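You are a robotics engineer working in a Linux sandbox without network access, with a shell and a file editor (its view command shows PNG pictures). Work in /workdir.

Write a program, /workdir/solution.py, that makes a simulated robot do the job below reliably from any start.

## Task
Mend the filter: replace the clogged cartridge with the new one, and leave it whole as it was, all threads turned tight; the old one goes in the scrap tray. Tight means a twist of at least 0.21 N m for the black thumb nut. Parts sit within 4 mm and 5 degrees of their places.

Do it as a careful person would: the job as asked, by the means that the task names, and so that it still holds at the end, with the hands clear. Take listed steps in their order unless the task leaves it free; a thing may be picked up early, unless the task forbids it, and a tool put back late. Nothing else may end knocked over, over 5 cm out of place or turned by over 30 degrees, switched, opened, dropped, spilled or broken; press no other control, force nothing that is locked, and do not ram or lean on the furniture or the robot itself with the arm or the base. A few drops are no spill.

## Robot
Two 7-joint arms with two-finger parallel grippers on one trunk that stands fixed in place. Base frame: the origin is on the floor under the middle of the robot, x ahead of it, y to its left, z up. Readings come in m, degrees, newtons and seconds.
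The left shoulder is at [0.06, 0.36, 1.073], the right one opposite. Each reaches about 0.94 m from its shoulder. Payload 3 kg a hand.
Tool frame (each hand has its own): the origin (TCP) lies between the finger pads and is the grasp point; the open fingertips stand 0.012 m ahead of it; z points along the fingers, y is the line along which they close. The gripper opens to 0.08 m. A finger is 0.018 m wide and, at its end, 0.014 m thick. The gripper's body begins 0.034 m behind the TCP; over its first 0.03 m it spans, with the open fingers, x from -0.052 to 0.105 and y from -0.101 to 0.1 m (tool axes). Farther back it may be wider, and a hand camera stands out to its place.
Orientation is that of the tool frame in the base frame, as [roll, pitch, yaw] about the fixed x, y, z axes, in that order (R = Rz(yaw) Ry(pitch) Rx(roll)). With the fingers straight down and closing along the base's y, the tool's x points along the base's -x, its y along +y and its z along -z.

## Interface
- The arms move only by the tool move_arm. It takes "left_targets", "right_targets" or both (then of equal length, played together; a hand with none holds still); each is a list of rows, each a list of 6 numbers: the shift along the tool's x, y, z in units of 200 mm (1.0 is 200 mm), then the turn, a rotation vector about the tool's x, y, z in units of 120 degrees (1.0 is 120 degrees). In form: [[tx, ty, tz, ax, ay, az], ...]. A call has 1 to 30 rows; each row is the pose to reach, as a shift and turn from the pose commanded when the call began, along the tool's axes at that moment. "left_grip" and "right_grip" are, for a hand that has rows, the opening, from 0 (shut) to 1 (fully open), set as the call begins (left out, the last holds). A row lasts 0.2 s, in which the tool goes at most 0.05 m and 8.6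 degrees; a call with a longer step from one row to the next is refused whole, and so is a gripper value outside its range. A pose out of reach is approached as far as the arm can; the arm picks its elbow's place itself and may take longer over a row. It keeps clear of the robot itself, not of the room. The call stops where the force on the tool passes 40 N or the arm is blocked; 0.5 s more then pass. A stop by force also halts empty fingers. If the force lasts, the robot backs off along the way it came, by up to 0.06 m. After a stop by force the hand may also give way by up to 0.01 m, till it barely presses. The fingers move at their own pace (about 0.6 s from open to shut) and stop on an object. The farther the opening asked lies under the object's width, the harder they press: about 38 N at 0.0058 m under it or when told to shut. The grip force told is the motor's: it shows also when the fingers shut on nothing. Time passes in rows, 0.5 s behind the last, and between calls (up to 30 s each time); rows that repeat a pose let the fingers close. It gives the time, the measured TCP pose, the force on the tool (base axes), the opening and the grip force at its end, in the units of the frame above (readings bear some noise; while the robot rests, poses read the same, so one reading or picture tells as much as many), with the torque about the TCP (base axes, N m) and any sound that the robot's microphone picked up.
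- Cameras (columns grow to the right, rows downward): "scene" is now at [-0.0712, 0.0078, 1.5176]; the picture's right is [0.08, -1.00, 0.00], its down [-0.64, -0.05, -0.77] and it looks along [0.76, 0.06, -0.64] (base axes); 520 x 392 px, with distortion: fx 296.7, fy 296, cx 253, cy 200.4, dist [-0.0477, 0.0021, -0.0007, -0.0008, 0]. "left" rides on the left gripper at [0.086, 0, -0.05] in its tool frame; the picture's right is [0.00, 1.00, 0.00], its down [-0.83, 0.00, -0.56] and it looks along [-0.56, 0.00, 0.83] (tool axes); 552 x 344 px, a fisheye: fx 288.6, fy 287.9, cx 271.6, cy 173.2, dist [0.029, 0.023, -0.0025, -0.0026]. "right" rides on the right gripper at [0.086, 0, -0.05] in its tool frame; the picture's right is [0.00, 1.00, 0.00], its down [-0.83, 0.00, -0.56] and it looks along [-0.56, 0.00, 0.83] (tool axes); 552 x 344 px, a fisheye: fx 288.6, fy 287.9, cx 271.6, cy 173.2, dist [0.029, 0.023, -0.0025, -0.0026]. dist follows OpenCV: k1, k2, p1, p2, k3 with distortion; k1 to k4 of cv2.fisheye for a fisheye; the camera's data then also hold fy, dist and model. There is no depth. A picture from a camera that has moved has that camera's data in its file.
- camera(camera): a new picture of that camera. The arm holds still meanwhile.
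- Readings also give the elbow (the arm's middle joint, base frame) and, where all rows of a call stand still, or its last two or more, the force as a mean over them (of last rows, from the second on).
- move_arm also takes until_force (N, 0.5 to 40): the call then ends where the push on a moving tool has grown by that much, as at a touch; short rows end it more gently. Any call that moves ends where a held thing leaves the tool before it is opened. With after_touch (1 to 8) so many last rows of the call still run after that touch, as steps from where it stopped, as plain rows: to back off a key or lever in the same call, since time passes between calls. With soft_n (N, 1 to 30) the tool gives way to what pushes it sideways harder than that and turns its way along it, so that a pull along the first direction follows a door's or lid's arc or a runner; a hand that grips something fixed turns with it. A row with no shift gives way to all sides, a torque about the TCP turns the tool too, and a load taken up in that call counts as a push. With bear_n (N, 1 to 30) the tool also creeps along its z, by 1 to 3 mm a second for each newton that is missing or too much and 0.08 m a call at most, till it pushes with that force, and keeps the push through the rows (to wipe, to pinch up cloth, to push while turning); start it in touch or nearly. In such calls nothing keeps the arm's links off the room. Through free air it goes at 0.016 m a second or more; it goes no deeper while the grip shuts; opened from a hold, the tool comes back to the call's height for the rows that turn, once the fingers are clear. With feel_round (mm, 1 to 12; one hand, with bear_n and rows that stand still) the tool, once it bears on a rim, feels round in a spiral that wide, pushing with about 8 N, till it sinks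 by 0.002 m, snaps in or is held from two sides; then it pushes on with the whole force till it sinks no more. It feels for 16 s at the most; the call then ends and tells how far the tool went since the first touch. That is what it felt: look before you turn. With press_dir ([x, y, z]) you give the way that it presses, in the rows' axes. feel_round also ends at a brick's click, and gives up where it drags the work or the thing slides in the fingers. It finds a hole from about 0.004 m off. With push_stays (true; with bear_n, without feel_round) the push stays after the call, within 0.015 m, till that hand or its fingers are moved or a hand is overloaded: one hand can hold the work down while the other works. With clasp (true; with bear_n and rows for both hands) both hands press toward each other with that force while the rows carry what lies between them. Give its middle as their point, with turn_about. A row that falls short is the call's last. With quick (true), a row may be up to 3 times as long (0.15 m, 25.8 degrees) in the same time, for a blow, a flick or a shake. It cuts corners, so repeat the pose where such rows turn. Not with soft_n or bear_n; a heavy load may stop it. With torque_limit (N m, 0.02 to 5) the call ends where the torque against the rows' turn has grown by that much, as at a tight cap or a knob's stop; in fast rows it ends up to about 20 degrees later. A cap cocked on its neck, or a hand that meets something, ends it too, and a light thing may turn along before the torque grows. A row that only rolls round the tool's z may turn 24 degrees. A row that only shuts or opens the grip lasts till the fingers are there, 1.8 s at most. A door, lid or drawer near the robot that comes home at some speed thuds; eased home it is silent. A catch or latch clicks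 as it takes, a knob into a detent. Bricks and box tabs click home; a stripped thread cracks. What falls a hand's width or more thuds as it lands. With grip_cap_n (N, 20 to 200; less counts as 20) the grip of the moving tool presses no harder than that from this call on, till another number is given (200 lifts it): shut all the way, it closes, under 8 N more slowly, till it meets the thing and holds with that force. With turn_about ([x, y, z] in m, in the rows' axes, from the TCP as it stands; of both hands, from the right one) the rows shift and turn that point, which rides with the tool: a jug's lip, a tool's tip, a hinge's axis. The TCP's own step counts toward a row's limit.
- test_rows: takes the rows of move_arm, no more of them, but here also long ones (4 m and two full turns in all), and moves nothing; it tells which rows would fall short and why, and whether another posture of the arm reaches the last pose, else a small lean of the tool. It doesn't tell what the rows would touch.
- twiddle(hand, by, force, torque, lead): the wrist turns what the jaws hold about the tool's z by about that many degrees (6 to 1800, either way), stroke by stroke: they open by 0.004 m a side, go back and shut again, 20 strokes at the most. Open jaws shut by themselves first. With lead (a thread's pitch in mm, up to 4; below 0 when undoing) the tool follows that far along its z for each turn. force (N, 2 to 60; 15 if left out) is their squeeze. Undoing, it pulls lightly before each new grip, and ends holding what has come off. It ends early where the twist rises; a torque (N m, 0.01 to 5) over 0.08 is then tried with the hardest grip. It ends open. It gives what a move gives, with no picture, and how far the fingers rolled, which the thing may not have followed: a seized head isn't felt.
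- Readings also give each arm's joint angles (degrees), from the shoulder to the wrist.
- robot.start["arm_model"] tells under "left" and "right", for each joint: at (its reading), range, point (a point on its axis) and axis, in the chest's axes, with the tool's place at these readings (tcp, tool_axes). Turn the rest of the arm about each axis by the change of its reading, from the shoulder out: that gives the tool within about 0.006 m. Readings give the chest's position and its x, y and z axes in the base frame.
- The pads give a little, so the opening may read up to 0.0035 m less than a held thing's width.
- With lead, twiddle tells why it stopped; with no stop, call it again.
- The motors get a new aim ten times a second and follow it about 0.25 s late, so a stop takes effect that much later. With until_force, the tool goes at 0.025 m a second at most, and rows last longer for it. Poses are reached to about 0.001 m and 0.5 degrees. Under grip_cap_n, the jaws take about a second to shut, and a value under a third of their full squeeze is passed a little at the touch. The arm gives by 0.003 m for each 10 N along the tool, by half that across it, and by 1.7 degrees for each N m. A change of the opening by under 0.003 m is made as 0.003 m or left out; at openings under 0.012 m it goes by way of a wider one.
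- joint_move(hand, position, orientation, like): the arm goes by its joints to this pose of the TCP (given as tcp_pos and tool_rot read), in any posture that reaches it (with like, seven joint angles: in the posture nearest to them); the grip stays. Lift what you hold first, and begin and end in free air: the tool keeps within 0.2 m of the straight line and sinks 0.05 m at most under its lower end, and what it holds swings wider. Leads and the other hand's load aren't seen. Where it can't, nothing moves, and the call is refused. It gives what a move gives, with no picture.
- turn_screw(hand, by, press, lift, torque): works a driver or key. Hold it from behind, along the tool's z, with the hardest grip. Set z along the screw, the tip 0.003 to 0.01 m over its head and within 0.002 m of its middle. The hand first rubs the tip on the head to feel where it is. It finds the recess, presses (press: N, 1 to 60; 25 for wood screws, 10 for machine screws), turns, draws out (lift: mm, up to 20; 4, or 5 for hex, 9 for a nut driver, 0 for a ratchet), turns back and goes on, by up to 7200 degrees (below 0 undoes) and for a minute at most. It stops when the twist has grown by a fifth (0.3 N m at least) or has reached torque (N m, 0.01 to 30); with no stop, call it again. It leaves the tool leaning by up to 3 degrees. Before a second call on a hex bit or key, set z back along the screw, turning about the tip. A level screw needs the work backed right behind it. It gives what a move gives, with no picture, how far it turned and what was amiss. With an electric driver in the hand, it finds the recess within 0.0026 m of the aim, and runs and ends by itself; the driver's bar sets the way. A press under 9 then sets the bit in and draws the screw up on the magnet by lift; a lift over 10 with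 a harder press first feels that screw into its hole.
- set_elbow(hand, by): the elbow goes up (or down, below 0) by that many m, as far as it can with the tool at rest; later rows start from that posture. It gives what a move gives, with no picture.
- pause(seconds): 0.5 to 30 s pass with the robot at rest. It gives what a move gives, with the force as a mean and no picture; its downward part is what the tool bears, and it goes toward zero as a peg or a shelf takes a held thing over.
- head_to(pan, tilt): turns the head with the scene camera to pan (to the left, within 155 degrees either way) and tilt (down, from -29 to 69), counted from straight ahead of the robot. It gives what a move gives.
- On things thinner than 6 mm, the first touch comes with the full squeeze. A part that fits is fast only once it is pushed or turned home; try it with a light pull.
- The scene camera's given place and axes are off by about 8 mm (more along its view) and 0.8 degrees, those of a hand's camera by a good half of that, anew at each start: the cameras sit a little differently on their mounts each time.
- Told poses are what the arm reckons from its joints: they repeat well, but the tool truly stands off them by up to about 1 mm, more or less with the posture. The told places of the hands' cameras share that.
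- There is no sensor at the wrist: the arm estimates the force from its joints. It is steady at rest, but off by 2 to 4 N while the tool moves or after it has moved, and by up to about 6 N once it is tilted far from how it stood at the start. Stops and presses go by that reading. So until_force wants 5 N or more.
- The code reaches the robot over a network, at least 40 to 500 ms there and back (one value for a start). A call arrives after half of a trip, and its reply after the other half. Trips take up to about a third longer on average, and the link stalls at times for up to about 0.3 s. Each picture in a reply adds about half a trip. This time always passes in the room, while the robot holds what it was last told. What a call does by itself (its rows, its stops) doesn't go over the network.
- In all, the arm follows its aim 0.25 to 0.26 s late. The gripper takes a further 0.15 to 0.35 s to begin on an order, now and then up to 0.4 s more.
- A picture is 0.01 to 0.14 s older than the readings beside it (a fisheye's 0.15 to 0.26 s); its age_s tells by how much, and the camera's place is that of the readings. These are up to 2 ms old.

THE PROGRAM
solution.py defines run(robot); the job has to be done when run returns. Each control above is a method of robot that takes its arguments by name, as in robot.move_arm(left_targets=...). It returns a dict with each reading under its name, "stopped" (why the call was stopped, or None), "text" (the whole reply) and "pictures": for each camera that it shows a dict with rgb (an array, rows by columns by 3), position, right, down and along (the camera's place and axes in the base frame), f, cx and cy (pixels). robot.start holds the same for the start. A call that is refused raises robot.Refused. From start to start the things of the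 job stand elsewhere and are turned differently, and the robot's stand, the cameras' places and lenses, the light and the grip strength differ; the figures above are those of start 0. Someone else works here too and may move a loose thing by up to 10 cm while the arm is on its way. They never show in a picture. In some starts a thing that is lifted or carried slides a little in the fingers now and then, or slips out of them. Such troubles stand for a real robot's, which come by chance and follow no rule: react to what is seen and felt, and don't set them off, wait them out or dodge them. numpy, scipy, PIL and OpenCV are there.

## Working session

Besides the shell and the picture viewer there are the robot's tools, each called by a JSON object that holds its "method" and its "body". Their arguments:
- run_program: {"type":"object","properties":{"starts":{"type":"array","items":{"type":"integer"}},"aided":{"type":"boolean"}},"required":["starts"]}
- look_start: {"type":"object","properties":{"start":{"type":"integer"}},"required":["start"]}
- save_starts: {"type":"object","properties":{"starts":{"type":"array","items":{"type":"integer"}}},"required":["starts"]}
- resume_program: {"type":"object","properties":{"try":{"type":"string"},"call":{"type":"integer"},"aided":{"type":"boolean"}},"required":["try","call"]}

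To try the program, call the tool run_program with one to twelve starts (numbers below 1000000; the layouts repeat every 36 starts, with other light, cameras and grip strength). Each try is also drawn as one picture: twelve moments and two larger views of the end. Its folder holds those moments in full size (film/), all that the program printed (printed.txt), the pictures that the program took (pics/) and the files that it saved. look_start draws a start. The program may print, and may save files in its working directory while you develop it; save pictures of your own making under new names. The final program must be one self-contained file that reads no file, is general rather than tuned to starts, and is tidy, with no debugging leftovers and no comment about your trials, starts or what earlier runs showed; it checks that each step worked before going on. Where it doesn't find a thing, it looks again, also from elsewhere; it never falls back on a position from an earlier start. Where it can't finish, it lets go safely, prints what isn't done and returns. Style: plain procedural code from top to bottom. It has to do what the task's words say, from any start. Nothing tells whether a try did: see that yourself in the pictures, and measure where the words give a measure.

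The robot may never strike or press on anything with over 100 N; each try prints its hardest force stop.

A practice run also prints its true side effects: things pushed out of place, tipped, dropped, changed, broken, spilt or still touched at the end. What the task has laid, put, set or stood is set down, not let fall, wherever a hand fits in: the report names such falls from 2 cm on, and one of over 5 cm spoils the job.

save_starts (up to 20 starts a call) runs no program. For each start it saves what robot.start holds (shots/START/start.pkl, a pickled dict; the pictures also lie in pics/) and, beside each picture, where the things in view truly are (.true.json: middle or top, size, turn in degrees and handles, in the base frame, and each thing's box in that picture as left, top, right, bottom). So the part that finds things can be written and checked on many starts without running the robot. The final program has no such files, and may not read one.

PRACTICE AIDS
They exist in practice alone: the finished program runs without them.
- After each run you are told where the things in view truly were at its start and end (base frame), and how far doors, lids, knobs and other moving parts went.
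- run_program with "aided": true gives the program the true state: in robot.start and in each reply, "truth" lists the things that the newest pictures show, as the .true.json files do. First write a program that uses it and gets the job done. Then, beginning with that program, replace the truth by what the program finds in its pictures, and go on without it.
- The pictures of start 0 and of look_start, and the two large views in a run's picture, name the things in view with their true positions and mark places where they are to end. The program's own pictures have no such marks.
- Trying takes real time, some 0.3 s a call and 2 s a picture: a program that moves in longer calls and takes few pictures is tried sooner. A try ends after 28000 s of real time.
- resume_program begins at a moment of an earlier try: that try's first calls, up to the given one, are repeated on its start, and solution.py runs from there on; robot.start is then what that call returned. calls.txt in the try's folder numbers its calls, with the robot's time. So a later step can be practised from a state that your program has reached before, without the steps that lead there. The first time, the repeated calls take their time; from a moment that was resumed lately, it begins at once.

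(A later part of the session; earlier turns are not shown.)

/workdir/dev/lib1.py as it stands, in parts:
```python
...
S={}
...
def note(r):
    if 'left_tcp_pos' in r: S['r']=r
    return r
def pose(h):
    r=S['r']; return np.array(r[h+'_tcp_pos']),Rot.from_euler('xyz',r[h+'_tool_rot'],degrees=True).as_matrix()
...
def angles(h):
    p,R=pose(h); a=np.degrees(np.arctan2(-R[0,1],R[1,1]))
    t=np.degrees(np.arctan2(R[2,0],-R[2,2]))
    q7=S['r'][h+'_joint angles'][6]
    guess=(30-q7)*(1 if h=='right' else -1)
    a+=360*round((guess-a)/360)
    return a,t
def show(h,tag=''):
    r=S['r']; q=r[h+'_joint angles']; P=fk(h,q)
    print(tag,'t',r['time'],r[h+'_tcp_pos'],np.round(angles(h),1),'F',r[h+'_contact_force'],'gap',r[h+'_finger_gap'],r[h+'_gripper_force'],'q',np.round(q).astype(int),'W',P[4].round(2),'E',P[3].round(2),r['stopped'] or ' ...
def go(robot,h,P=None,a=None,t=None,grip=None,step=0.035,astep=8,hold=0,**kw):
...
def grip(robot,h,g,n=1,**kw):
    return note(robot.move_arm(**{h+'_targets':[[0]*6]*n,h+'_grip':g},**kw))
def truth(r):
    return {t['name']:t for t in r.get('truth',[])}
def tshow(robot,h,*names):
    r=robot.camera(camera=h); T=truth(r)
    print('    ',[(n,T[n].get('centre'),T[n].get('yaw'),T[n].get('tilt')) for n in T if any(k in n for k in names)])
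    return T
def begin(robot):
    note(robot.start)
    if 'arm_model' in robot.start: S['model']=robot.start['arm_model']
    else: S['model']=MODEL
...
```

View /workdir/m1.png

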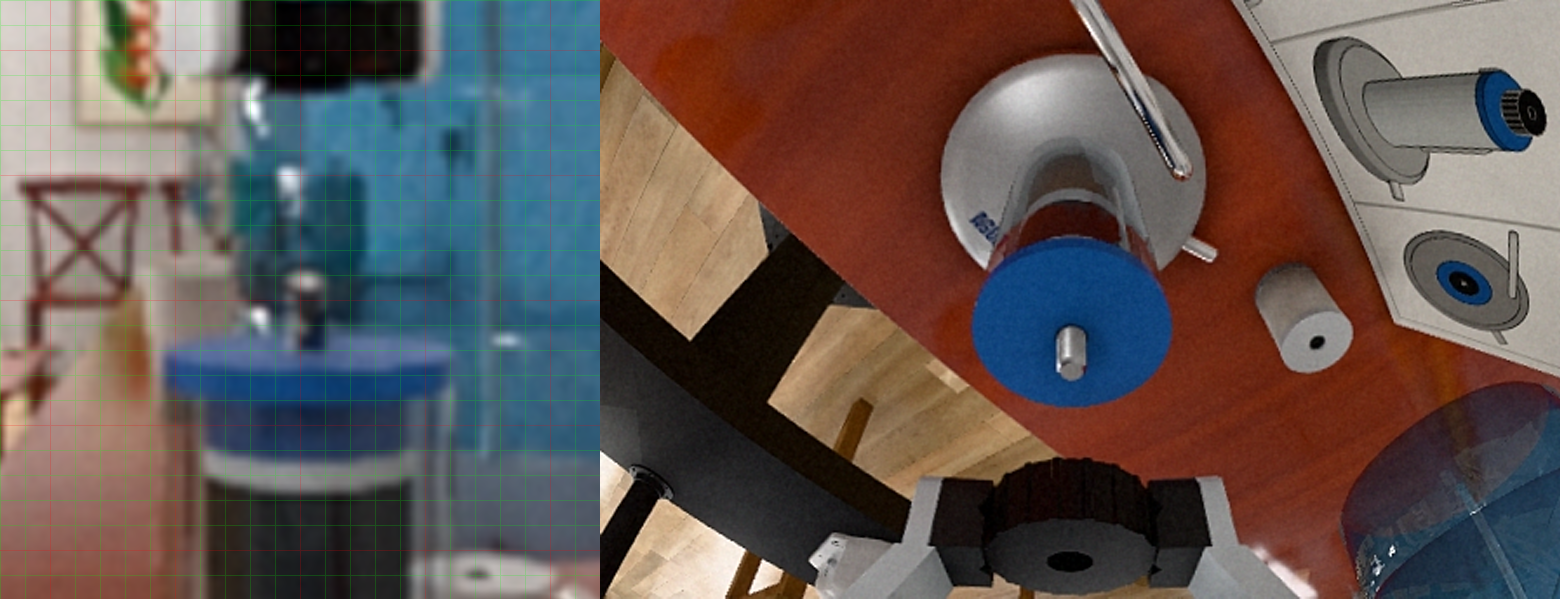

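```bash
cd /workdir; cat > dev/exp2.py <<'E'
TH=57
def settle(robot,h,P,a,t,n=3):
    for k in range(n):
        p,R=pose(h); a0,t0=angles(h)
        if np.linalg.norm(p-P)<0.0003 and abs(a-a0)<0.3 and abs(t-t0)<0.2: break
        go(robot,h,P,a,t)
def roll(robot,h,deg,g,dz=0.0,wait=1,**kw):
    n=int(np.ceil(abs(deg)/23.5))
    rows=[[0]*6]*wait+[[0,0,-dz*k/n/0.2,0,0,-deg*k/n/120] for k in range(1,n+1)]
    return note(robot.move_arm(**{h+'_targets':rows,h+'_grip':g},**kw))
def room(h):
    q=S['r'][h+'_joint angles'][6]
    return (q+195,105-q) if h=='right' else (105-q,q+195)
def al(h,psi): return psi+(180 if h=='right' else -180)
def dirv(psi): return np.array([np.cos(np.radians(psi)),np.sin(np.radians(psi)),0])
def up(robot,h,z,**kw):
    p,_=pose(h); return go(robot,h,[p[0],p[1],z],**kw)
def pick(robot,h,xy,z,psi,w,name,zs,t=TH,a=None):
    a=al(h,psi) if a is None else a
    P=np.array([xy[0],xy[1],z])
    go(robot,h,[P[0],P[1],zs],a,t,grip=min(1,(w+0.024)/0.08)); show(h,'over '+name)
    tshow(robot,h,name)
    go(robot,h,P+[0,0,0.004],a,t,step=0.02); settle(robot,h,P,a,t); show(h,' at')
    tshow(robot,h,name)
    grip(robot,h,0); show(h,' gripped')
    tshow(robot,h,name)
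    return pose(h)[0]
def release(robot,h,w):
    grip(robot,h,min(1,(w+0.024)/0.08))
def place(robot,h,xy,z,psi,w,name,zs,t=TH,a=None):
    a=al(h,psi) if a is None else a
    P=np.array([xy[0],xy[1],z])
    go(robot,h,[P[0],P[1],zs],a,t); 
    go(robot,h,P+[0,0,0.006],a,t,step=0.025); show(h,' low')
    go(robot,h,P-[0,0,0.004],a,t,until_force=5); show(h,' down')
    release(robot,h,w); tshow(robot,h,name); show(h,' released')
    up(robot,h,zs)
def puton(robot,h,P,a,t,below,w,name,zs):
    go(robot,h,[P[0],P[1],max(zs,1.012+below)],a,t)
    Q=np.array([P[0],P[1],1.004+below])
    go(robot,h,Q,a,t); settle(robot,h,Q,a,t); show(h,'on '+name)
    tshow(robot,h,name,'base')
    r=go(robot,h,Q-[0,0,0.015],a,t,until_force=6); show(h,' tip')
    if r['stopped']:
        tshow(robot,h,name,'base')
        R=pose(h)[1]
        r=note(robot.move_arm(**{h+'_targets':[[0]*6]*3},bear_n=8,feel_round=4,press_dir=list(R.T@[0,0,-1]))); show(h,' felt'); print(r['text'].split('head pan')[1])
        tshow(robot,h,name,'base')
    p=pose(h)[0]
    r=go(robot,h,[p[0],p[1],P[2]-0.004],a,t,until_force=8); show(h,' seat')
    release(robot,h,w); tshow(robot,h,name,'base'); show(h,' released')
def run(robot):
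    begin(robot)
    T=truth(robot.start)
    F=np.array(T['clear filter housing']['centre']); F[2]=0; yaw=T['clear filter housing']['yaw']+90
    X,Y=dirv(yaw),dirv(yaw+90)
    N=np.array(T['new cartridge']['centre']); N[2]=0
    rel=lambda x,y:F+x*X+y*Y
    SH={'left':np.array([0.06,0.36,0]),'right':np.array([0.06,-0.36,0])}
    az=lambda h,P:np.degrees(np.arctan2(*(P-SH[h])[[1,0]]))
    home={'left':[0.45,0.38,1.15],'right':[0.42,-0.33,1.15]}
    h='left' if F[1]>0.01 else 'right'; o='right' if h=='left' else 'left'; hn=h
    go(robot,o,home[o],al(o,0),TH); show(o,'home')
    go(robot,h,F+[0,0,1.05],0,0,grip=0.55); tshow(robot,h,'nut')
    go(robot,h,F+[0,0,0.999],0,0); settle(robot,h,F+[0,0,0.999],0,0); show(h)
    tot=0
    for k in range(10):
        roll(robot,h,-room(h)[1],0.55); show(h,'back')
        d=room(h)[0]; r=roll(robot,h,d,0,0.00125*d/360); tot+=d; show(h,f'turn {tot:.0f}')
        if tot>1700:
            p=pose(h)[0]; r=go(robot,h,p+[0,0,0.008],until_force=6); show(h,'pull')
            if not r['stopped']: break
            go(robot,h,p)
    tshow(robot,h,'nut','base')
    up(robot,h,1.04)
    Pn=rel(-0.1,0.12) if h=='left' else rel(-0.115,-0.06)
    place(robot,h,Pn,0.865,0,0.032,'nut',1.04,t=0,a=0)
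    if h=='left': go(robot,h,home[h],al(h,0),TH)
    else: go(robot,h,F-0.1*X+[0,0,1.08],al(h,20),TH)
    ny=(N-F)@Y; nx=(N-F)@X
    Ph=rel(0.06,-0.2) if nx<-0.03 else (rel(0.05,-0.29) if ny>-0.2 else rel(0.07,-0.115))
    psi=az('right',F)
    Gh=pick(robot,'right',F-0.003*dirv(psi),0.967,psi,0.056,'housing',1.06)
    up(robot,'right',1.11,step=0.02); show('right','lifted'); tshow(robot,'right','housing')
    ps=az('right',Ph)
    place(robot,'right',Ph-0.003*dirv(ps),0.943,ps,0.056,'housing',1.11)
    go(robot,'right',home['right'],al('right',0),TH)
    pl=az('left',F)+10
    Pd,Pb=rel(-0.1,0.2),rel(-0.1,0.28)
    Gd=pick(robot,'left',F,0.981,pl,0.04,'disc',1.06); up(robot,'left',1.03,step=0.015); tshow(robot,'left','disc')
    place(robot,'left',Pd,0.865,0,0.04,'disc',1.03)
    Gb=pick(robot,'left',F,0.954,pl,0.04,'block',1.06); up(robot,'left',1.05,step=0.02); tshow(robot,'left','block')
    place(robot,'left',Pb,0.878,0,0.04,'block',1.05)
    Go=pick(robot,'left',F,0.915,pl,0.04,'clogged',1.06); up(robot,'left',1.06,step=0.02); tshow(robot,'left','clogged')
    place(robot,'left',rel(0.035,0.215),0.895,yaw,0.04,'clogged',1.06)
    go(robot,'left',home['left'],al('left',0),TH)
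    go(robot,'right',[F[0],F[1],1.06],al('right',psi),TH); tshow(robot,'right','new','base')
    pick(robot,'right',N,0.891,min(az('right',N),10),0.04,'new',1.0); up(robot,'right',1.06); tshow(robot,'right','new')
    puton(robot,'right',F+[0,0,0.915],al('right',psi),TH,0.041,0.04,'new',1.06); up(robot,'right',1.08)
    go(robot,'right',home['right'],al('right',0),TH)
    pick(robot,'left',Pb,0.878,0,0.04,'block',1.0); up(robot,'left',1.05)
    puton(robot,'left',Gb,al('left',pl),TH,0.028,0.04,'block',1.05); up(robot,'left',1.05)
    pick(robot,'left',Pd,0.865,0,0.04,'disc',1.0); up(robot,'left',1.05)
    puton(robot,'left',Gd,al('left',pl),TH,0.015,0.04,'disc',1.04); up(robot,'left',1.05)
    go(robot,'left',home['left'],al('left',0),TH)
    pick(robot,'right',Ph-0.003*dirv(ps),0.943,ps,0.056,'housing',1.06); up(robot,'right',1.11)
    puton(robot,'right',Gh,al('right',psi),TH,0.093,0.056,'housing',1.11); up(robot,'right',1.06)
    h=hn
    go(robot,'right',home['right'],al('right',0),TH)
    pick(robot,h,Pn,0.865,0,0.032,'nut',0.96,t=0,a=0); up(robot,h,1.03)
    go(robot,h,F+[0,0,1.03],0,0); roll(robot,h,room(h)[0],0); a=angles(h)[0]
    Q=F+[0,0,1.018]; go(robot,h,Q,a,0); settle(robot,h,Q,a,0); tshow(robot,h,'nut')
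    r=go(robot,h,F+[0,0,0.999],a,0,until_force=6); show(h,'nut on'); tshow(robot,h,'nut')
    tot=0
    for k in range(6):
        d=room(h)[1]; r=roll(robot,h,-d,0,-0.00125*d/360,torque_limit=0.2); tot+=d; show(h,f'turn {tot:.0f}'); print(r[h+'_ft_torque'])
        if k in(0,5): tshow(robot,h,'nut')
        if r['stopped']: break
        roll(robot,h,room(h)[0],0.55)
    for k in range(2):
        r=note(robot.twiddle(hand=h,by=720,force=20,torque=0.3,lead=1.25)); show(h); print(r['text'].split('head pan')[1])
        tshow(robot,h,'nut','base')
        if r['stopped']: break
    up(robot,h,1.06,grip=0.7)
    tshow(robot,h,'nut','base','cartridge','housing')
E
cat dev/lib1.py dev/exp2.py > solution.py
```

```text
(no output)
```

{"method": "run_program", "body": {"starts": [2,9,7], "aided": true}}

```text
start 2: the program crashed; ended at 319 s after 212 calls; force stops 0; side effects: none; picture: runs/007_start2/film.png
truly, at the start (base frame, m): new cartridge middle [0.665, -0.222, 0.876], turned -12.0 degrees; black carbon block middle [0.766, -0.05, 0.946], turned -90.0 degrees; blue sealing disc middle [0.766, -0.05, 0.972], turned -90.0 degrees; clear filter housing middle [0.766, -0.05, 0.929], turned -90.0 degrees; black thumb nut middle [0.766, -0.05, 0.993], turned -90.0 degrees; clogged cartridge middle [0.766, -0.05, 0.9], turned -90.0 degrees; filter scrap top [0.801, 0.165, 0.854], turned -90.0 degrees; water filter base middle [0.766, -0.05, 0.925], turned -90.0 degrees; water bottle with pump middle [0.848, -0.52, 1.09], turned -90.0 degrees; water filter leaflet middle [0.957, -0.084, 0.983], turned -90.0 degrees
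truly, at the end (base frame, m): new cartridge middle [0.766, -0.051, 0.9], turned 1.0 degrees; black carbon block middle [0.766, -0.049, 0.946], turned -91.0 degrees; blue sealing disc middle [0.767, -0.05, 0.972], turned -90.0 degrees; clear filter housing middle [0.827, -0.258, 0.905], turned -102.0 degrees; black thumb nut middle [0.652, -0.111, 0.859], turned -154.0 degrees; clogged cartridge middle [0.801, 0.165, 0.88], turned -70.0 degrees; filter scrap top [0.801, 0.165, 0.854], turned -90.0 degrees; scrap tray middle [0.801, 0.165, 0.863], turned -90.0 degrees; water filter base middle [0.766, -0.05, 0.925], turned -90.0 degrees
truly, parts that move: top beach drawer slides from 0 (shut) to 290 (open) mm: 0 at the start, 0 to 0 on the way, 0 at the end; second beach drawer slides from 0 (shut) to 290 (open) mm: 0 at the start, 0 to 0 on the way, 0 at the end; top table linen drawer slides from 0 (shut) to 290 (open) mm: 0 at the start, 0 to 0 on the way, 0 at the end
gap 0.0 23.8 q [  39   36  -31   73 -127  -23  -41] W [ 0.66 -0.16  1.26] E [ 0.28 -0.24  1.29] 
     [('clear filter housing', [0.827, -0.258, 0.905], -102.0, 0), ('water filter base', [0.766, -0.05, 0.925], -90.0, 0)]
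 tip t 295.1 [0.7628, -0.0514, 1.0831] [203.3  57. ] F [2.3, -0.7, 0.0] gap 0.0 24.4 q [  38   36  -28   76 -126  -21  -44] W [ 0.66 -0.16  1.25] E [ 0.28 -0.24  1.29] 
 seat t 299.1 [0.7644, -0.0507, 1.013] [203.5  57.3] F [2.9, 0.5, 0.4] gap 0.0 24.6 q [  17   36    1   83 -131   -6  -52] W [ 0.66 -0.17  1.17] E [ 0.3  -0.29  1.28] stopped in row 3 (right hand): the force on the tool changed by as much as was asked; the commanded pose now lies on the row's line, as far along as the tool got
     [('clear filter housing', [0.827, -0.258, 0.905], -102.0, 0), ('water filter base', [0.766, -0.05, 0.925], -90.0, 0)]
 released t 300.5 [0.7633, -0.0509, 1.0128] [203.5  57.3] F [1.9, -0.3, -1.3] gap 0.08 0.0 q [  17   36    1   83 -132   -6  -52] W [ 0.66 -0.17  1.17] E [ 0.3  -0.29  1.28] 
over nut t 307.8 [0.4592, -0.2948, 1.1164] [150.5  48.1] F [0.1, 0.4, -1.9] gap 0.0558 0.1 q [ -53  -45   58  133 -163  -33   29] W [ 0.39 -0.21  1.31] E [ 0.   -0.16  1.33] 
     [('black thumb nut', [0.652, -0.111, 0.859], -154.0, 0)]
 at t 311.4 [0.4627, -0.2943, 1.1089] [148.7  48.2] F [0.5, 1.4, -1.3] gap 0.0558 0.1 q [ -56  -46   60  133 -162  -33   30] W [ 0.4 -0.2  1.3] E [ 0.01 -0.16  1.32] 
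     [('black thumb nut', [0.652, -0.111, 0.859], -154.0, 0)]
 gripped t 313.3 [0.4626, -0.2943, 1.1089] [148.7  48.2] F [0.5, 1.2, -1.3] gap 0.0 22.2 q [ -56  -46   60  133 -162  -33   30] W [ 0.4 -0.2  1.3] E [ 0.01 -0.16  1.32] 
     [('black thumb nut', [0.652, -0.111, 0.859], -154.0, 0)]
Traceback (most recent call last):
  File "solution.py", line 169, in run
    Q=F+[0,0,1.018]; go(robot,h,Q,a,0); settle(robot,h,Q,a,0); tshow(robot,h,'nut')
                     ~~^^^^^^^^^^^^^^^
  File "solution.py", line 43, in go
    out=note(robot.move_arm(**args,**kw))
             ~~~~~~~~~~~~~~^^^^^^^^^^^^^
Refused: row 1 steps farther than a row can; nothing moved

start 9: the program crashed; ended at 315 s after 216 calls; force stops 0; side effects: none; picture: runs/007_start9/film.png
truly, at the start (base frame, m): new cartridge middle [0.672, -0.042, 0.876], turned 98.0 degrees; black carbon block middle [0.766, 0.1, 0.946], turned -90.0 degrees; blue sealing disc middle [0.766, 0.1, 0.972], turned -90.0 degrees; clear filter housing middle [0.766, 0.1, 0.929], turned -90.0 degrees; black thumb nut middle [0.766, 0.1, 0.993], turned -90.0 degrees; clogged cartridge middle [0.766, 0.1, 0.9], turned -90.0 degrees; filter scrap top [0.801, 0.315, 0.854], turned -90.0 degrees; water bottle with pump middle [0.848, -0.37, 1.09], turned -90.0 degrees
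truly, at the end (base frame, m): new cartridge middle [0.766, 0.099, 0.9], turned 121.0 degrees; black carbon block middle [0.766, 0.101, 0.946], turned -89.0 degrees; blue sealing disc middle [0.766, 0.1, 0.972], turned -89.0 degrees; clear filter housing middle [0.765, 0.1, 0.929], turned -91.0 degrees; black thumb nut middle [0.666, 0.22, 0.859], turned -28.0 degrees; clogged cartridge middle [0.801, 0.315, 0.88], turned -79.0 degrees; filter scrap top [0.801, 0.315, 0.854], turned -90.0 degrees; scrap tray middle [0.801, 0.315, 0.863], turned -90.0 degrees; water filter base middle [0.766, 0.1, 0.925], turned -90.0 degrees
truly, parts that move: top beach drawer slides from 0 (shut) to 290 (open) mm: 0 at the start, 0 to 0 on the way, 0 at the end; second beach drawer slides from 0 (shut) to 290 (open) mm: 0 at the start, 0 to 0 on the way, 0 at the end; top table linen drawer slides from 0 (shut) to 290 (open) mm: 0 at the start, 0 to 0 on the way, 0 at the end
71 -0.21  1.1 ] E [ 0.34 -0.29  1.22] 
     [('clear filter housing', [0.827, -0.1, 0.905], -105.0, 0)]
on housing t 290.3 [0.7637, 0.0978, 1.0971] [213.3  57.1] F [-0.5, 1.5, -0.6] gap 0.057 35.0 q [   7   42   30   81  -64    8 -135] W [ 0.62 -0.07  1.16] E [ 0.32 -0.29  1.26] 
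     [('clear filter housing', [0.767, 0.099, 1.059], -90.0, 0), ('water filter base', [0.766, 0.1, 0.925], -90.0, 0)]
 tip t 291.6 [0.7632, 0.0986, 1.0819] [212.9  57.1] F [-0.3, 0.9, -1.1] gap 0.057 34.8 q [   9   42   27   81  -66    7 -131] W [ 0.63 -0.07  1.15] E [ 0.32 -0.28  1.26] 
 seat t 296.9 [0.7624, 0.0989, 0.9673] [212.9  56.8] F [1.5, 1.6, 5.2] gap 0.057 35.1 q [  21   51    7   74  -86   -3 -103] W [ 0.65 -0.07  1.06] E [ 0.33 -0.24  1.21] 
     [('clear filter housing', [0.765, 0.1, 0.929], -91.0, 0), ('water filter base', [0.766, 0.1, 0.925], -90.0, 0)]
 released t 298.5 [0.7623, 0.0989, 0.9673] [213.   56.7] F [1.1, 0.9, 0.6] gap 0.0801 0.1 q [  21   50    7   74  -85   -3 -103] W [ 0.65 -0.07  1.06] E [ 0.33 -0.24  1.21] 
over nut t 306.2 [0.4923, 0.3483, 1.1118] [-144.7   46.2] F [-1.5, 0.3, -2.3] gap 0.0561 0.0 q [ -66  -40   62  128 -164  -32   28] W [0.44 0.26 1.31] E [0.06 0.17 1.34] 
     [('black thumb nut', [0.666, 0.22, 0.859], -28.0, 0)]
 at t 309.5 [0.4965, 0.3481, 1.1008] [-142.1   45.9] F [0.3, 0.0, -2.5] gap 0.0561 0.0 q [ -70  -42   66  128 -162  -33   30] W [0.45 0.26 1.3 ] E [0.07 0.16 1.33] 
     [('black thumb nut', [0.666, 0.22, 0.859], -28.0, 0)]
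 gripped t 311.2 [0.4964, 0.3474, 1.1011] [-141.8   45.9] F [-0.7, 0.6, -1.9] gap 0.0 25.7 q [ -70  -42   66  128 -162  -33   30] W [0.45 0.26 1.3 ] E [0.07 0.16 1.33] 
     [('black thumb nut', [0.666, 0.22, 0.859], -28.0, 0)]
Traceback (most recent call last):
  File "solution.py", line 169, in run
    Q=F+[0,0,1.018]; go(robot,h,Q,a,0); settle(robot,h,Q,a,0); tshow(robot,h,'nut')
                     ~~^^^^^^^^^^^^^^^
  File "solution.py", line 43, in go
    out=note(robot.move_arm(**args,**kw))
             ~~~~~~~~~~~~~~^^^^^^^^^^^^^
Refused: row 1 steps farther than a row can; nothing moved

start 7: the program crashed; ended at 362 s after 220 calls; force stops 0; side effects: none; picture: runs/007_start7/film.png
truly, at the start (base frame, m): new cartridge middle [0.658, -0.199, 0.876], turned -129.0 degrees; black carbon block middle [0.716, -0.05, 0.946], turned -90.0 degrees; blue sealing disc middle [0.716, -0.05, 0.972], turned -90.0 degrees; clear filter housing middle [0.716, -0.05, 0.929], turned -90.0 degrees; black thumb nut middle [0.716, -0.05, 0.993], turned -90.0 degrees; clogged cartridge middle [0.716, -0.05, 0.9], turned -90.0 degrees; filter scrap top [0.751, 0.165, 0.854], turned -90.0 degrees; water bottle with pump middle [0.798, -0.52, 1.09], turned -90.0 degrees; water filter base middle [0.716, -0.05, 0.925], turned -90.0 degrees
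truly, at the end (base frame, m): new cartridge middle [0.716, -0.049, 0.9], turned -114.0 degrees; black carbon block middle [0.715, -0.049, 0.946], turned -91.0 degrees; blue sealing disc middle [0.715, -0.05, 0.972], turned -91.0 degrees; clear filter housing middle [0.717, -0.05, 0.929], turned -90.0 degrees; black thumb nut middle [0.601, -0.111, 0.859], turned -180.0 degrees; clogged cartridge middle [0.751, 0.165, 0.88], turned -68.0 degrees; filter scrap top [0.751, 0.165, 0.854], turned -90.0 degrees; water filter base middle [0.716, -0.05, 0.925], turned -90.0 degrees; water bottle with pump middle [0.798, -0.52, 1.09], turned -90.0 degrees
truly, parts that move: top beach drawer slides from 0 (shut) to 290 (open) mm: 0 at the start, 0 to 0 on the way, 0 at the end; second beach drawer slides from 0 (shut) to 290 (open) mm: 0 at the start, 0 to 0 on the way, 0 at the end; top table linen drawer slides from 0 (shut) to 290 (open) mm: 0 at the start, 0 to 0 on the way, 0 at the end
('clear filter housing', [0.776, -0.251, 0.905], -107.0, 0)]
on housing t 334.6 [0.7126, -0.0514, 1.0966] [205.4  57. ] F [-1.2, -0.1, -3.3] gap 0.0577 34.5 q [  35   23  -22   93 -117  -15  -60] W [ 0.61 -0.18  1.25] E [ 0.24 -0.27  1.33] 
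     [('clear filter housing', [0.715, -0.05, 1.059], -90.0, 0), ('water filter base', [0.716, -0.05, 0.925], -90.0, 0)]
 tip t 336.2 [0.7129, -0.0514, 1.0824] [205.2  56.8] F [-1.3, 0.0, -1.8] gap 0.0577 35.5 q [  29   23  -14   95 -118  -12  -62] W [ 0.61 -0.19  1.23] E [ 0.24 -0.28  1.33] 
 seat t 341.6 [0.7139, -0.051, 0.9669] [205.3  57. ] F [-1.9, -0.6, 4.7] gap 0.0577 35.1 q [   1   33   23   97 -149    5  -44] W [ 0.61 -0.17  1.13] E [ 0.29 -0.32  1.3 ] 
     [('clear filter housing', [0.717, -0.05, 0.929], -90.0, 0), ('water filter base', [0.716, -0.05, 0.925], -90.0, 0)]
 released t 343.2 [0.7139, -0.0511, 0.9668] [205.2  57. ] F [-1.4, -0.3, -0.8] gap 0.0795 0.0 q [   1   33   23   97 -149    5  -44] W [ 0.61 -0.17  1.13] E [ 0.29 -0.32  1.3 ] 
over nut t 350.5 [0.4489, -0.2955, 1.1204] [152.   48.2] F [-0.6, 2.0, -1.6] gap 0.0559 0.1 q [ -50  -46   55  135 -163  -33   26] W [ 0.38 -0.21  1.32] E [-0.01 -0.17  1.33] 
     [('black thumb nut', [0.601, -0.111, 0.859], -180.0, 0)]
 at t 354.4 [0.4525, -0.2942, 1.1122] [149.9  48.4] F [-0.6, 2.8, -0.9] gap 0.0559 0.0 q [ -52  -46   57  134 -163  -32   30] W [ 0.38 -0.21  1.31] E [-0.01 -0.16  1.32] 
     [('black thumb nut', [0.601, -0.111, 0.859], -180.0, 0)]
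 gripped t 356.2 [0.4524, -0.2942, 1.1122] [149.9  48.4] F [-0.7, 2.7, -1.0] gap 0.0 24.2 q [ -52  -46   57  134 -164  -32   30] W [ 0.38 -0.21  1.31] E [-0.01 -0.16  1.32] 
     [('black thumb nut', [0.601, -0.111, 0.859], -180.0, 0)]
Traceback (most recent call last):
  File "solution.py", line 169, in run
    Q=F+[0,0,1.018]; go(robot,h,Q,a,0); settle(robot,h,Q,a,0); tshow(robot,h,'nut')
                     ~~^^^^^^^^^^^^^^^
  File "solution.py", line 43, in go
    out=note(robot.move_arm(**args,**kw))
             ~~~~~~~~~~~~~~^^^^^^^^^^^^^
Refused: row 1 steps farther than a row can; nothing moved
```

```bash
cd /workdir; ls runs
```

```text
003_start2
004_start1
005_start1
006_start1
007_start2
007_start7
007_start9
```

```bash
cd /workdir; cat runs/007_start2/printed.txt | sed 's/stopped in row \([0-9]*\) (\(left\|right\) hand): /STOP\1 /; s/the force on the tool changed by as much as was asked.*//; s/black //g; s/water filter //; s/clear filter //; s/\[ */[/g; s/  */ /g' | cut -c1-190 | head -128 | grep -v '^back\|^ at\|^ low'
```

```text
home t 6.1 [0.4496, 0.3802, 1.1496] [-180. 57.1] F [-2.3, 2.2, 0.2] gap 0.08 0.2 q [21 -57 -37 167 -79 15 -129] W [0.25 0.45 1.22] E [-0.14 0.49 1.3 ] 
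 [('thumb nut', [0.766, -0.05, 0.993], -90.0, 0)]
 t 13.7 [0.7665, -0.0501, 0.999] [0. 0.] F [-0.1, 2.5, -0.4] gap 0.0441 0.0 q [19 49 8 56 -6 76 26] W [0.69 -0.09 1.21] E [0.33 -0.25 1.22] 
turn 297 t 19.2 [0.766, -0.0499, 1.0012] [2.18e+02 -1.00e-01] F [2.3, 4.5, 2.5] gap 0.0308 31.9 q [5 54 37 54 -29 80 -184] W [0.69 -0.1 1.21] E [0.35 -0.29 1.21] 
turn 586 t 27.1 [0.7658, -0.0501, 1.0014] [2.179e+02 1.000e-01] F [2.3, 3.5, 0.1] gap 0.0308 31.9 q [5 53 36 55 -29 79 -183] W [0.69 -0.1 1.21] E [0.35 -0.29 1.21] 
turn 874 t 34.9 [0.7658, -0.0498, 1.0024] [217.8 0. ] F [1.3, 1.0, -0.5] gap 0.0312 31.9 q [4 54 39 55 -32 80 -183] W [0.69 -0.1 1.21] E [0.35 -0.29 1.21] 
turn 1162 t 42.7 [0.766, -0.05, 1.0031] [2.179e+02 -2.000e-01] F [0.7, 3.3, 0.1] gap 0.0304 32.2 q [4 54 39 54 -31 80 -183] W [0.69 -0.1 1.21] E [0.35 -0.29 1.21] 
turn 1449 t 50.3 [0.7659, -0.0502, 1.0044] [2.176e+02 2.000e-01] F [0.8, 3.3, -1.0] gap 0.0312 31.6 q [4 54 38 55 -30 80 -183] W [0.69 -0.1 1.21] E [0.35 -0.29 1.21] 
turn 1737 t 57.8 [0.7659, -0.0501, 1.0051] [2.177e+02 2.000e-01] F [0.5, 4.4, -1.6] gap 0.0308 32.1 q [4 53 38 55 -30 80 -183] W [0.69 -0.1 1.21] E [0.35 -0.29 1.21] 
pull t 58.9 [0.7659, -0.0501, 1.0051] [2.175e+02 2.000e-01] F [-1.2, 2.9, -2.5] gap 0.0308 32.0 q [4 53 38 55 -30 80 -183] W [0.69 -0.1 1.21] E [0.35 -0.29 1.21] STOP1 
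turn 2025 t 67.3 [0.7657, -0.0501, 1.0065] [2.178e+02 1.000e-01] F [-0.2, 2.4, 0.5] gap 0.0308 32.3 q [6 53 35 55 -28 79 -184] W [0.69 -0.1 1.21] E [0.35 -0.29 1.21] 
pull t 68.4 [0.7658, -0.0501, 1.0066] [217.7 0.3] F [-1.6, 1.4, -1.8] gap 0.0308 32.0 q [5 52 35 55 -28 79 -184] W [0.69 -0.1 1.21] E [0.35 -0.29 1.21] STOP1 
turn 2313 t 77.1 [0.7661, -0.0504, 1.0075] [2.167e+02 -2.000e-01] F [0.9, 3.2, 0.3] gap 0.0312 32.3 q [6 53 33 54 -26 80 -183] W [0.69 -0.1 1.22] E [0.35 -0.28 1.21] 
pull t 78.0 [0.7662, -0.0503, 1.015] [216.6 0. ] F [0.4, 3.0, 0.1] gap 0.0312 32.1 q [7 52 33 53 -26 81 -184] W [0.69 -0.1 1.22] E [0.35 -0.28 1.21] 
 [('thumb nut', [0.766, -0.05, 1.009], 63.0, 0), ('base', [0.766, -0.05, 0.925], -90.0, 0)]
 down t 89.5 [0.6517, -0.1109, 0.8662] [-0.1 -0.4] F [0.8, 1.8, -1.2] gap 0.0312 31.9 q [17 31 6 106 -6 43 27] W [0.57 -0.15 1.07] E [0.28 -0.28 1.3 ] STOP1 
 [('thumb nut', [0.652, -0.111, 0.859], -154.0, 0)]
 released t 90.8 [0.6515, -0.1097, 0.8663] [-0.1 -0.4] F [1.1, 2.4, -0.6] gap 0.0562 0.0 q [17 31 6 106 -6 42 27] W [0.57 -0.15 1.07] E [0.28 -0.28 1.3 ] 
over housing t 100.7 [0.7634, -0.0508, 1.0591] [203.5 57.1] F [2.2, -0.4, -4.2] gap 0.08 0.0 q [9 30 8 94 -90 -4 -97] W [0.63 -0.2 1.16] E [0.28 -0.31 1.31] 
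 [('housing', [0.766, -0.05, 0.929], -90.0, 0)]
 [('housing', [0.766, -0.05, 0.929], -90.0, 0)]
 gripped t 107.4 [0.7634, -0.0511, 0.9672] [204. 56.7] F [3.0, 0.9, 0.2] gap 0.0577 32.4 q [1 40 21 87 -130 3 -65] W [0.66 -0.19 1.11] E [0.32 -0.33 1.26] 
 [('housing', [0.766, -0.05, 0.929], -90.0, 0)]
lifted t 109.9 [0.764, -0.0525, 1.1091] [203.9 56.8] F [1.0, -0.8, -3.0] gap 0.0577 32.2 q [0 26 20 99 -65 0 -125] W [0.61 -0.2 1.18] E [0.27 -0.33 1.32] 
 [('housing', [0.766, -0.051, 1.072], -90.0, 0)]
 down t 115.3 [0.823, -0.2508, 0.9433] [188. 57.1] F [1.4, -2.2, -2.0] gap 0.0577 32.3 q [36 52 -46 98 -45 -31 -111] W [0.65 -0.36 1.03] E [0.32 -0.24 1.22] STOP1 
 [('housing', [0.826, -0.25, 0.905], -106.0, 0)]
 released t 116.6 [0.823, -0.2508, 0.9433] [187.9 57.1] F [1.6, -2.1, -2.5] gap 0.0796 0.0 q [36 52 -46 98 -45 -31 -111] W [0.65 -0.36 1.03] E [0.32 -0.24 1.22] 
over disc t 125.5 [0.7654, -0.0492, 1.0595] [-200.3 57. ] F [-2.2, 5.3, 1.4] gap 0.064 0.2 q [32 35 -9 88 -63 1 -110] W [0.62 0.09 1.15] E [0.28 0.24 1.28] 
 [('blue sealing disc', [0.766, -0.05, 0.972], -90.0, 0)]
 [('blue sealing disc', [0.766, -0.05, 0.972], -90.0, 0)]
 gripped t 131.8 [0.7657, -0.0496, 0.9805] [-200.3 57. ] F [-2.2, 3.8, 0.7] gap 0.0394 31.3 q [46 47 -31 82 -75 -9 -85] W [0.64 0.09 1.1 ] E [0.28 0.19 1.24] 
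 [('blue sealing disc', [0.766, -0.05, 0.972], -90.0, 0)]
 [('blue sealing disc', [0.766, -0.05, 1.022], -90.0, 0)]
 down t 139.1 [0.6663, 0.1505, 0.8644] [-179.6 56.8] F [-1.8, 1.7, 3.6] gap 0.0394 32.2 q [44 31 -24 115 -144 19 -11] W [0.54 0.17 1.05] E [0.25 0.23 1.31] STOP1 
 [('blue sealing disc', [0.667, 0.151, 0.856], -70.0, 0)]
 released t 140.1 [0.6663, 0.1505, 0.8644] [-179.6 56.8] F [-1.8, 1.6, 3.2] gap 0.0636 0.2 q [44 31 -24 115 -144 19 -11] W [0.54 0.17 1.05] E [0.25 0.23 1.31] 
over block t 144.2 [0.7652, -0.051, 1.0591] [-200.1 57. ] F [-0.8, 4.2, 1.6] gap 0.0636 0.1 q [34 35 -11 88 -61 1 -111] W [0.61 0.09 1.14] E [0.28 0.23 1.28] 
 [('carbon block', [0.766, -0.05, 0.946], -90.0, 0)]
 [('carbon block', [0.766, -0.05, 0.946], -90.0, 0)]
 gripped t 151.0 [0.7657, -0.0495, 0.954] [-200.1 57.1] F [-2.1, 2.9, 1.9] gap 0.0398 32.0 q [54 54 -44 82 -66 -16 -83] W [0.64 0.09 1.08] E [0.28 0.16 1.21] 
 [('carbon block', [0.766, -0.05, 0.946], -90.0, 0)]
 [('carbon block', [0.767, -0.05, 1.042], -90.0, 0)]
 down t 159.4 [0.666, 0.2285, 0.8783] [-180.2 57.2] F [-2.3, 4.6, 1.9] gap 0.0398 32.2 q [31 25 -18 120 -158 21 -6] W [0.54 0.24 1.06] E [0.25 0.28 1.33] STOP1 
 [('carbon block', [0.666, 0.23, 0.87], -71.0, 0)]
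 released t 160.6 [0.6659, 0.2295, 0.8782] [-180.2 57.2] F [-2.0, 4.6, 0.9] gap 0.0636 0.0 q [31 25 -18 120 -158 21 -6] W [0.54 0.24 1.06] E [0.25 0.28 1.33] 
over clogged t 165.1 [0.766, -0.05, 1.0605] [-200.1 57. ] F [-2.6, 6.0, 1.6] gap 0.0636 0.0 q [33 35 -10 88 -61 1 -112] W [0.61 0.09 1.15] E [0.28 0.24 1.28] 
 [('clogged cartridge', [0.766, -0.05, 0.9], -90.0, 0)]
 [('clogged cartridge', [0.766, -0.05, 0.9], -90.0, 0)]
 gripped t 172.1 [0.7659, -0.0503, 0.9153] [-200. 56.8] F [-3.5, 3.3, 0.4] gap 0.0402 31.7 q [58 63 -52 80 -60 -21 -80] W [0.64 0.09 1.04] E [0.27 0.13 1.17] 
 [('clogged cartridge', [0.766, -0.05, 0.9], -90.0, 0)]
 [('clogged cartridge', [0.765, -0.05, 1.044], -90.0, 1)]
 down t 180.4 [0.8011, 0.1647, 0.8954] [-179.9 56.9] F [-3.4, 4.6, 0.7] gap 0.0402 32.0 q [27 44 -18 86 -129 6 -33] W [0.67 0.21 1.07] E [0.32 0.26 1.24] STOP1 
 [('clogged cartridge', [0.801, 0.165, 0.88], -70.0, 0)]
 released t 181.6 [0.801, 0.1647, 0.8954] [-179.9 56.9] F [-3.4, 4.4, 0.6] gap 0.064 0.0 q [27 44 -18 86 -129 6 -33] W [0.67 0.21 1.07] E [0.32 0.26 1.24] 
 [('new cartridge', [0.665, -0.223, 0.876], -13.0, 0), ('base', [0.766, -0.05, 0.925], -90.0, 0)]
over new t 193.7 [0.6656, -0.2197, 1.0004] [190.2 56.7] F [1.4, 0.6, -2.9] gap 0.0636 0.1 q [-14 13 25 119 -158 8 -27] W [0.55 -0.28 1.18] E [0.21 -0.36 1.36] 
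 [('new cartridge', [0.665, -0.223, 0.876], -13.0, 0)]
 [('new cartridge', [0.665, -0.223, 0.876], -13.0, 0)]
 gripped t 201.1 [0.6651, -0.2217, 0.8911] [189.7 56.8] F [1.3, 0.8, -1.5] gap 0.0413 32.1 q [-22 27 34 122 -162 23 -29] W [0.54 -0.29 1.07] E [0.27 -0.39 1.32] 
 [('new cartridge', [0.665, -0.222, 0.876], -13.0, 0)]
 [('new cartridge', [0.664, -0.222, 1.045], -13.0, 1)]
on new t 208.8 [0.7663, -0.0495, 1.0448] [204. 57.2] F [0.8, 0.7, -3.1] gap 0.0413 32.1 q [10 32 7 90 -100 -5 -88] W [0.64 -0.2 1.16] E [0.29 -0.31 1.3 ] 
 [('new cartridge', [0.765, -0.05, 1.029], 2.0, 0), ('base', [0.766, -0.05, 0.925], -90.0, 0)]
 tip t 210.3 [0.7653, -0.0503, 1.0303] [204.1 57.2] F [0.6, -0.8, -2.2] gap 0.0413 31.8 q [8 34 10 89 -109 -4 -80] W [0.65 -0.2 1.15] E [0.3 -0.31 1.29] 
 seat t 215.8 [0.7657, -0.0501, 0.9162] [203.6 57. ] F [2.4, 0.1, -2.5] gap 0.0413 31.7 q [-3 47 28 86 -140 8 -60] W [0.66 -0.18 1.07] E [0.34 -0.34 1.24] STOP4 
 [('new cartridge', [0.766, -0.051, 0.9], 1.0, 0), ('base', [0.766, -0.05, 0.925], -90.0, 0)]
 released t 217.1 [0.7658, -0.0508, 0.9172] [203.6 57. ] F [2.7, 0.1, -1.1] gap 0.0644 0.1 q [-3 47 28 86 -140 8 -60] W [0.66 -0.18 1.07] E [0.34 -0.34 1.24] 
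over block t 226.2 [0.6649, 0.2311, 1.0004] [-180. 57.3] F [-3.1, 3.2, 1.8] gap 0.064 0.0 q [55 16 -46 118 -154 6 -11] W [0.54 0.25 1.19] E [0.19 0.28 1.36] 
 [('carbon block', [0.666, 0.23, 0.87], -71.0, 0)]
 [('carbon block', [0.666, 0.23, 0.87], -71.0, 0)]
 gripped t 233.6 [0.6658, 0.2293, 0.8783] [-180.1 56.8] F [-0.8, 2.3, -0.6] gap 0.0398 32.1 q [40 27 -27 120 -161 19 1] W [0.54 0.23 1.07] E [0.24 0.25 1.32] 
 [('carbon block', [0.666, 0.229, 0.87], -71.0, 0)]
on block t 241.5 [0.7661, -0.0495, 1.0323] [-200.4 56.9] F [-4.5, 3.6, 0.3] gap 0.0398 31.6 q [54 60 -57 53 -119 -30 -17] W [0.66 0.02 1.22] E [0.29 0.16 1.19] 
 [('carbon block', [0.766, -0.05, 1.025], -91.0, 0), ('base', [0.766, -0.05, 0.925], -90.0, 0)]
 tip t 243.2 [0.7654, -0.0493, 1.0167] [-200.3 56.9] F [-1.4, 2.5, 0.1] gap 0.0398 31.6 q [54 59 -54 56 -118 -27 -20] W [0.66 0.02 1.2 ] E [0.29 0.16 1.19] 
 seat t 246.9 [0.7657, -0.0491, 0.9544] [-199.9 57.1] F [-1.9, 3.8, 2.0] gap 0.0398 31.6 q [51 56 -40 65 -119 -15 -30] W [0.66 0.04 1.13] E [0.29 0.16 1.2 ] STOP2 
 [('carbon block', [0.766, -0.049, 0.946], -91.0, 0), ('base', [0.766, -0.05, 0.925], -90.0, 0)]
 released t 248.1 [0.7657, -0.049, 0.9544] [-199.9 57.1] F [-1.8, 4.3, 1.4] gap 0.0636 0.1 q [51 56 -40 65 -119 -15 -30] W [0.66 0.04 1.13] E [0.29 0.16 1.2 ] 
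over disc t 251.7 [0.6665, 0.1494, 0.9995] [-180.1 57.2] F [-3.2, 1.2, 1.6] gap 0.0636 0.0 q [68 22 -54 115 -132 4 -24] W [0.54 0.19 1.18] E [0.18 0.23 1.35] 
 [('blue sealing disc', [0.667, 0.151, 0.856], -70.0, 0)]
 [('blue sealing disc', [0.667, 0.151, 0.856], -70.0, 0)]
 gripped t 258.6 [0.6652, 0.1494, 0.8651] [-180.1 57.1] F [-2.0, 2.2, -0.8] gap 0.0394 31.6 q [52 34 -33 114 -147 17 -4] W [0.54 0.16 1.05] E [0.24 0.2 1.3 ] 
 [('blue sealing disc', [0.667, 0.149, 0.856], -70.0, 0)]
on disc t 264.5 [0.7655, -0.0495, 1.0189] [-200. 56.9] F [-1.8, 3.1, 2.4] gap 0.0394 31.3 q [57 62 -62 58 -109 -29 -24] W [0.66 0.03 1.2 ] E [0.28 0.15 1.19] 
 [('blue sealing disc', [0.767, -0.05, 1.01], -90.0, 0), ('base', [0.766, -0.05, 0.925], -90.0, 0)]
 tip t 265.9 [0.7656, -0.0491, 1.0039] [-200. 56.9] F [-1.5, 5.4, 2.1] gap 0.0394 32.0 q [57 61 -59 60 -108 -27 -27] W [0.66 0.03 1.18] E [0.28 0.15 1.19] 
 seat t 267.9 [0.7654, -0.0499, 0.9811] [-200. 56.9] F [-3.8, 3.0, 2.9] gap 0.0394 31.9 q [56 60 -54 64 -107 -22 -33] W [0.66 0.04 1.16] E [0.28 0.15 1.19] STOP1 
 [('blue sealing disc', [0.767, -0.05, 0.972], -90.0, 0), ('base', [0.766, -0.05, 0.925], -90.0, 0)]
 released t 269.2 [0.7666, -0.0498, 0.9811] [-200. 56.9] F [-2.9, 1.0, 2.1] gap 0.0644 0.1 q [56 60 -54 63 -106 -23 -32] W [0.66 0.04 1.16] E [0.28 0.15 1.19] 
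over housing t 277.9 [0.8225, -0.2507, 1.06] [187.9 57.1] F [0.9, 0.8, -2.4] gap 0.08 0.1 q [14 36 -16 75 -139 -16 -36] W [0.7 -0.32 1.23] E [0.31 -0.32 1.28] 
 [('housing', [0.826, -0.25, 0.905], -106.0, 0)]
 [('housing', [0.826, -0.25, 0.905], -106.0, 0)]
 gripped t 284.8 [0.8231, -0.2498, 0.942] [187.9 57. ] F [2.4, 0.0, -2.9] gap 0.0577 31.9 q [-7 42 13 83 -145 1 -45] W [0.69 -0.33 1.11] E [0.33 -0.37 1.25] 
 [('housing', [0.826, -0.249, 0.905], -106.0, 0)]
on housing t 293.6 [0.7632, -0.0512, 1.0969] [203.8 57. ] F [1.6, -1.3, -1.9] gap 0.0 23.8 q [39 36 -31 73 -127 -23 -41] W [0.66 -0.16 1.26] E [0.28 -0.24 1.29] 
 [('housing', [0.827, -0.258, 0.905], -102.0, 0), ('base', [0.766, -0.05, 0.925], -90.0, 0)]
 tip t 295.1 [0.7628, -0.0514, 1.0831] [203.3 57. ] F [2.3, -0.7, 0.0] gap 0.0 24.4 q [38 36 -28 76 -126 -21 -44] W [0.66 -0.16 1.25] E [0.28 -0.24 1.29] 
 seat t 299.1 [0.7644, -0.0507, 1.013] [203.5 57.3] F [2.9, 0.5, 0.4] gap 0.0 24.6 q [17 36 1 83 -131 -6 -52] W [0.66 -0.17 1.17] E [0.3 -0.29 1.28] STOP3 
 [('housing', [0.827, -0.258, 0.905], -102.0, 0), ('base', [0.766, -0.05, 0.925], -90.0, 0)]
 released t 300.5 [0.7633, -0.0509, 1.0128] [203.5 57.3] F [1.9, -0.3, -1.3] gap 0.08 0.0 q [17 36 1 83 -132 -6 -52] W [0.66 -0.17 1.17] E [0.3 -0.29 1.28] 
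over nut t 307.8 [0.4592, -0.2948, 1.1164] [150.5 48.1] F [0.1, 0.4, -1.9] gap 0.0558 0.1 q [-53 -45 58 133 -163 -33 29] W [0.39 -0.21 1.31] E [0. -0.16 1.33] 
 [('thumb nut', [0.652, -0.111, 0.859], -154.0, 0)]
 [('thumb nut', [0.652, -0.111, 0.859], -154.0, 0)]
 gripped t 313.3 [0.4626, -0.2943, 1.1089] [148.7 48.2] F [0.5, 1.2, -1.3] gap 0.0 22.2 q [-56 -46 60 133 -162 -33 30] W [0.4 -0.2 1.3] E [0.01 -0.16 1.32] 
 [('thumb nut', [0.652, -0.111, 0.859], -154.0, 0)]
```

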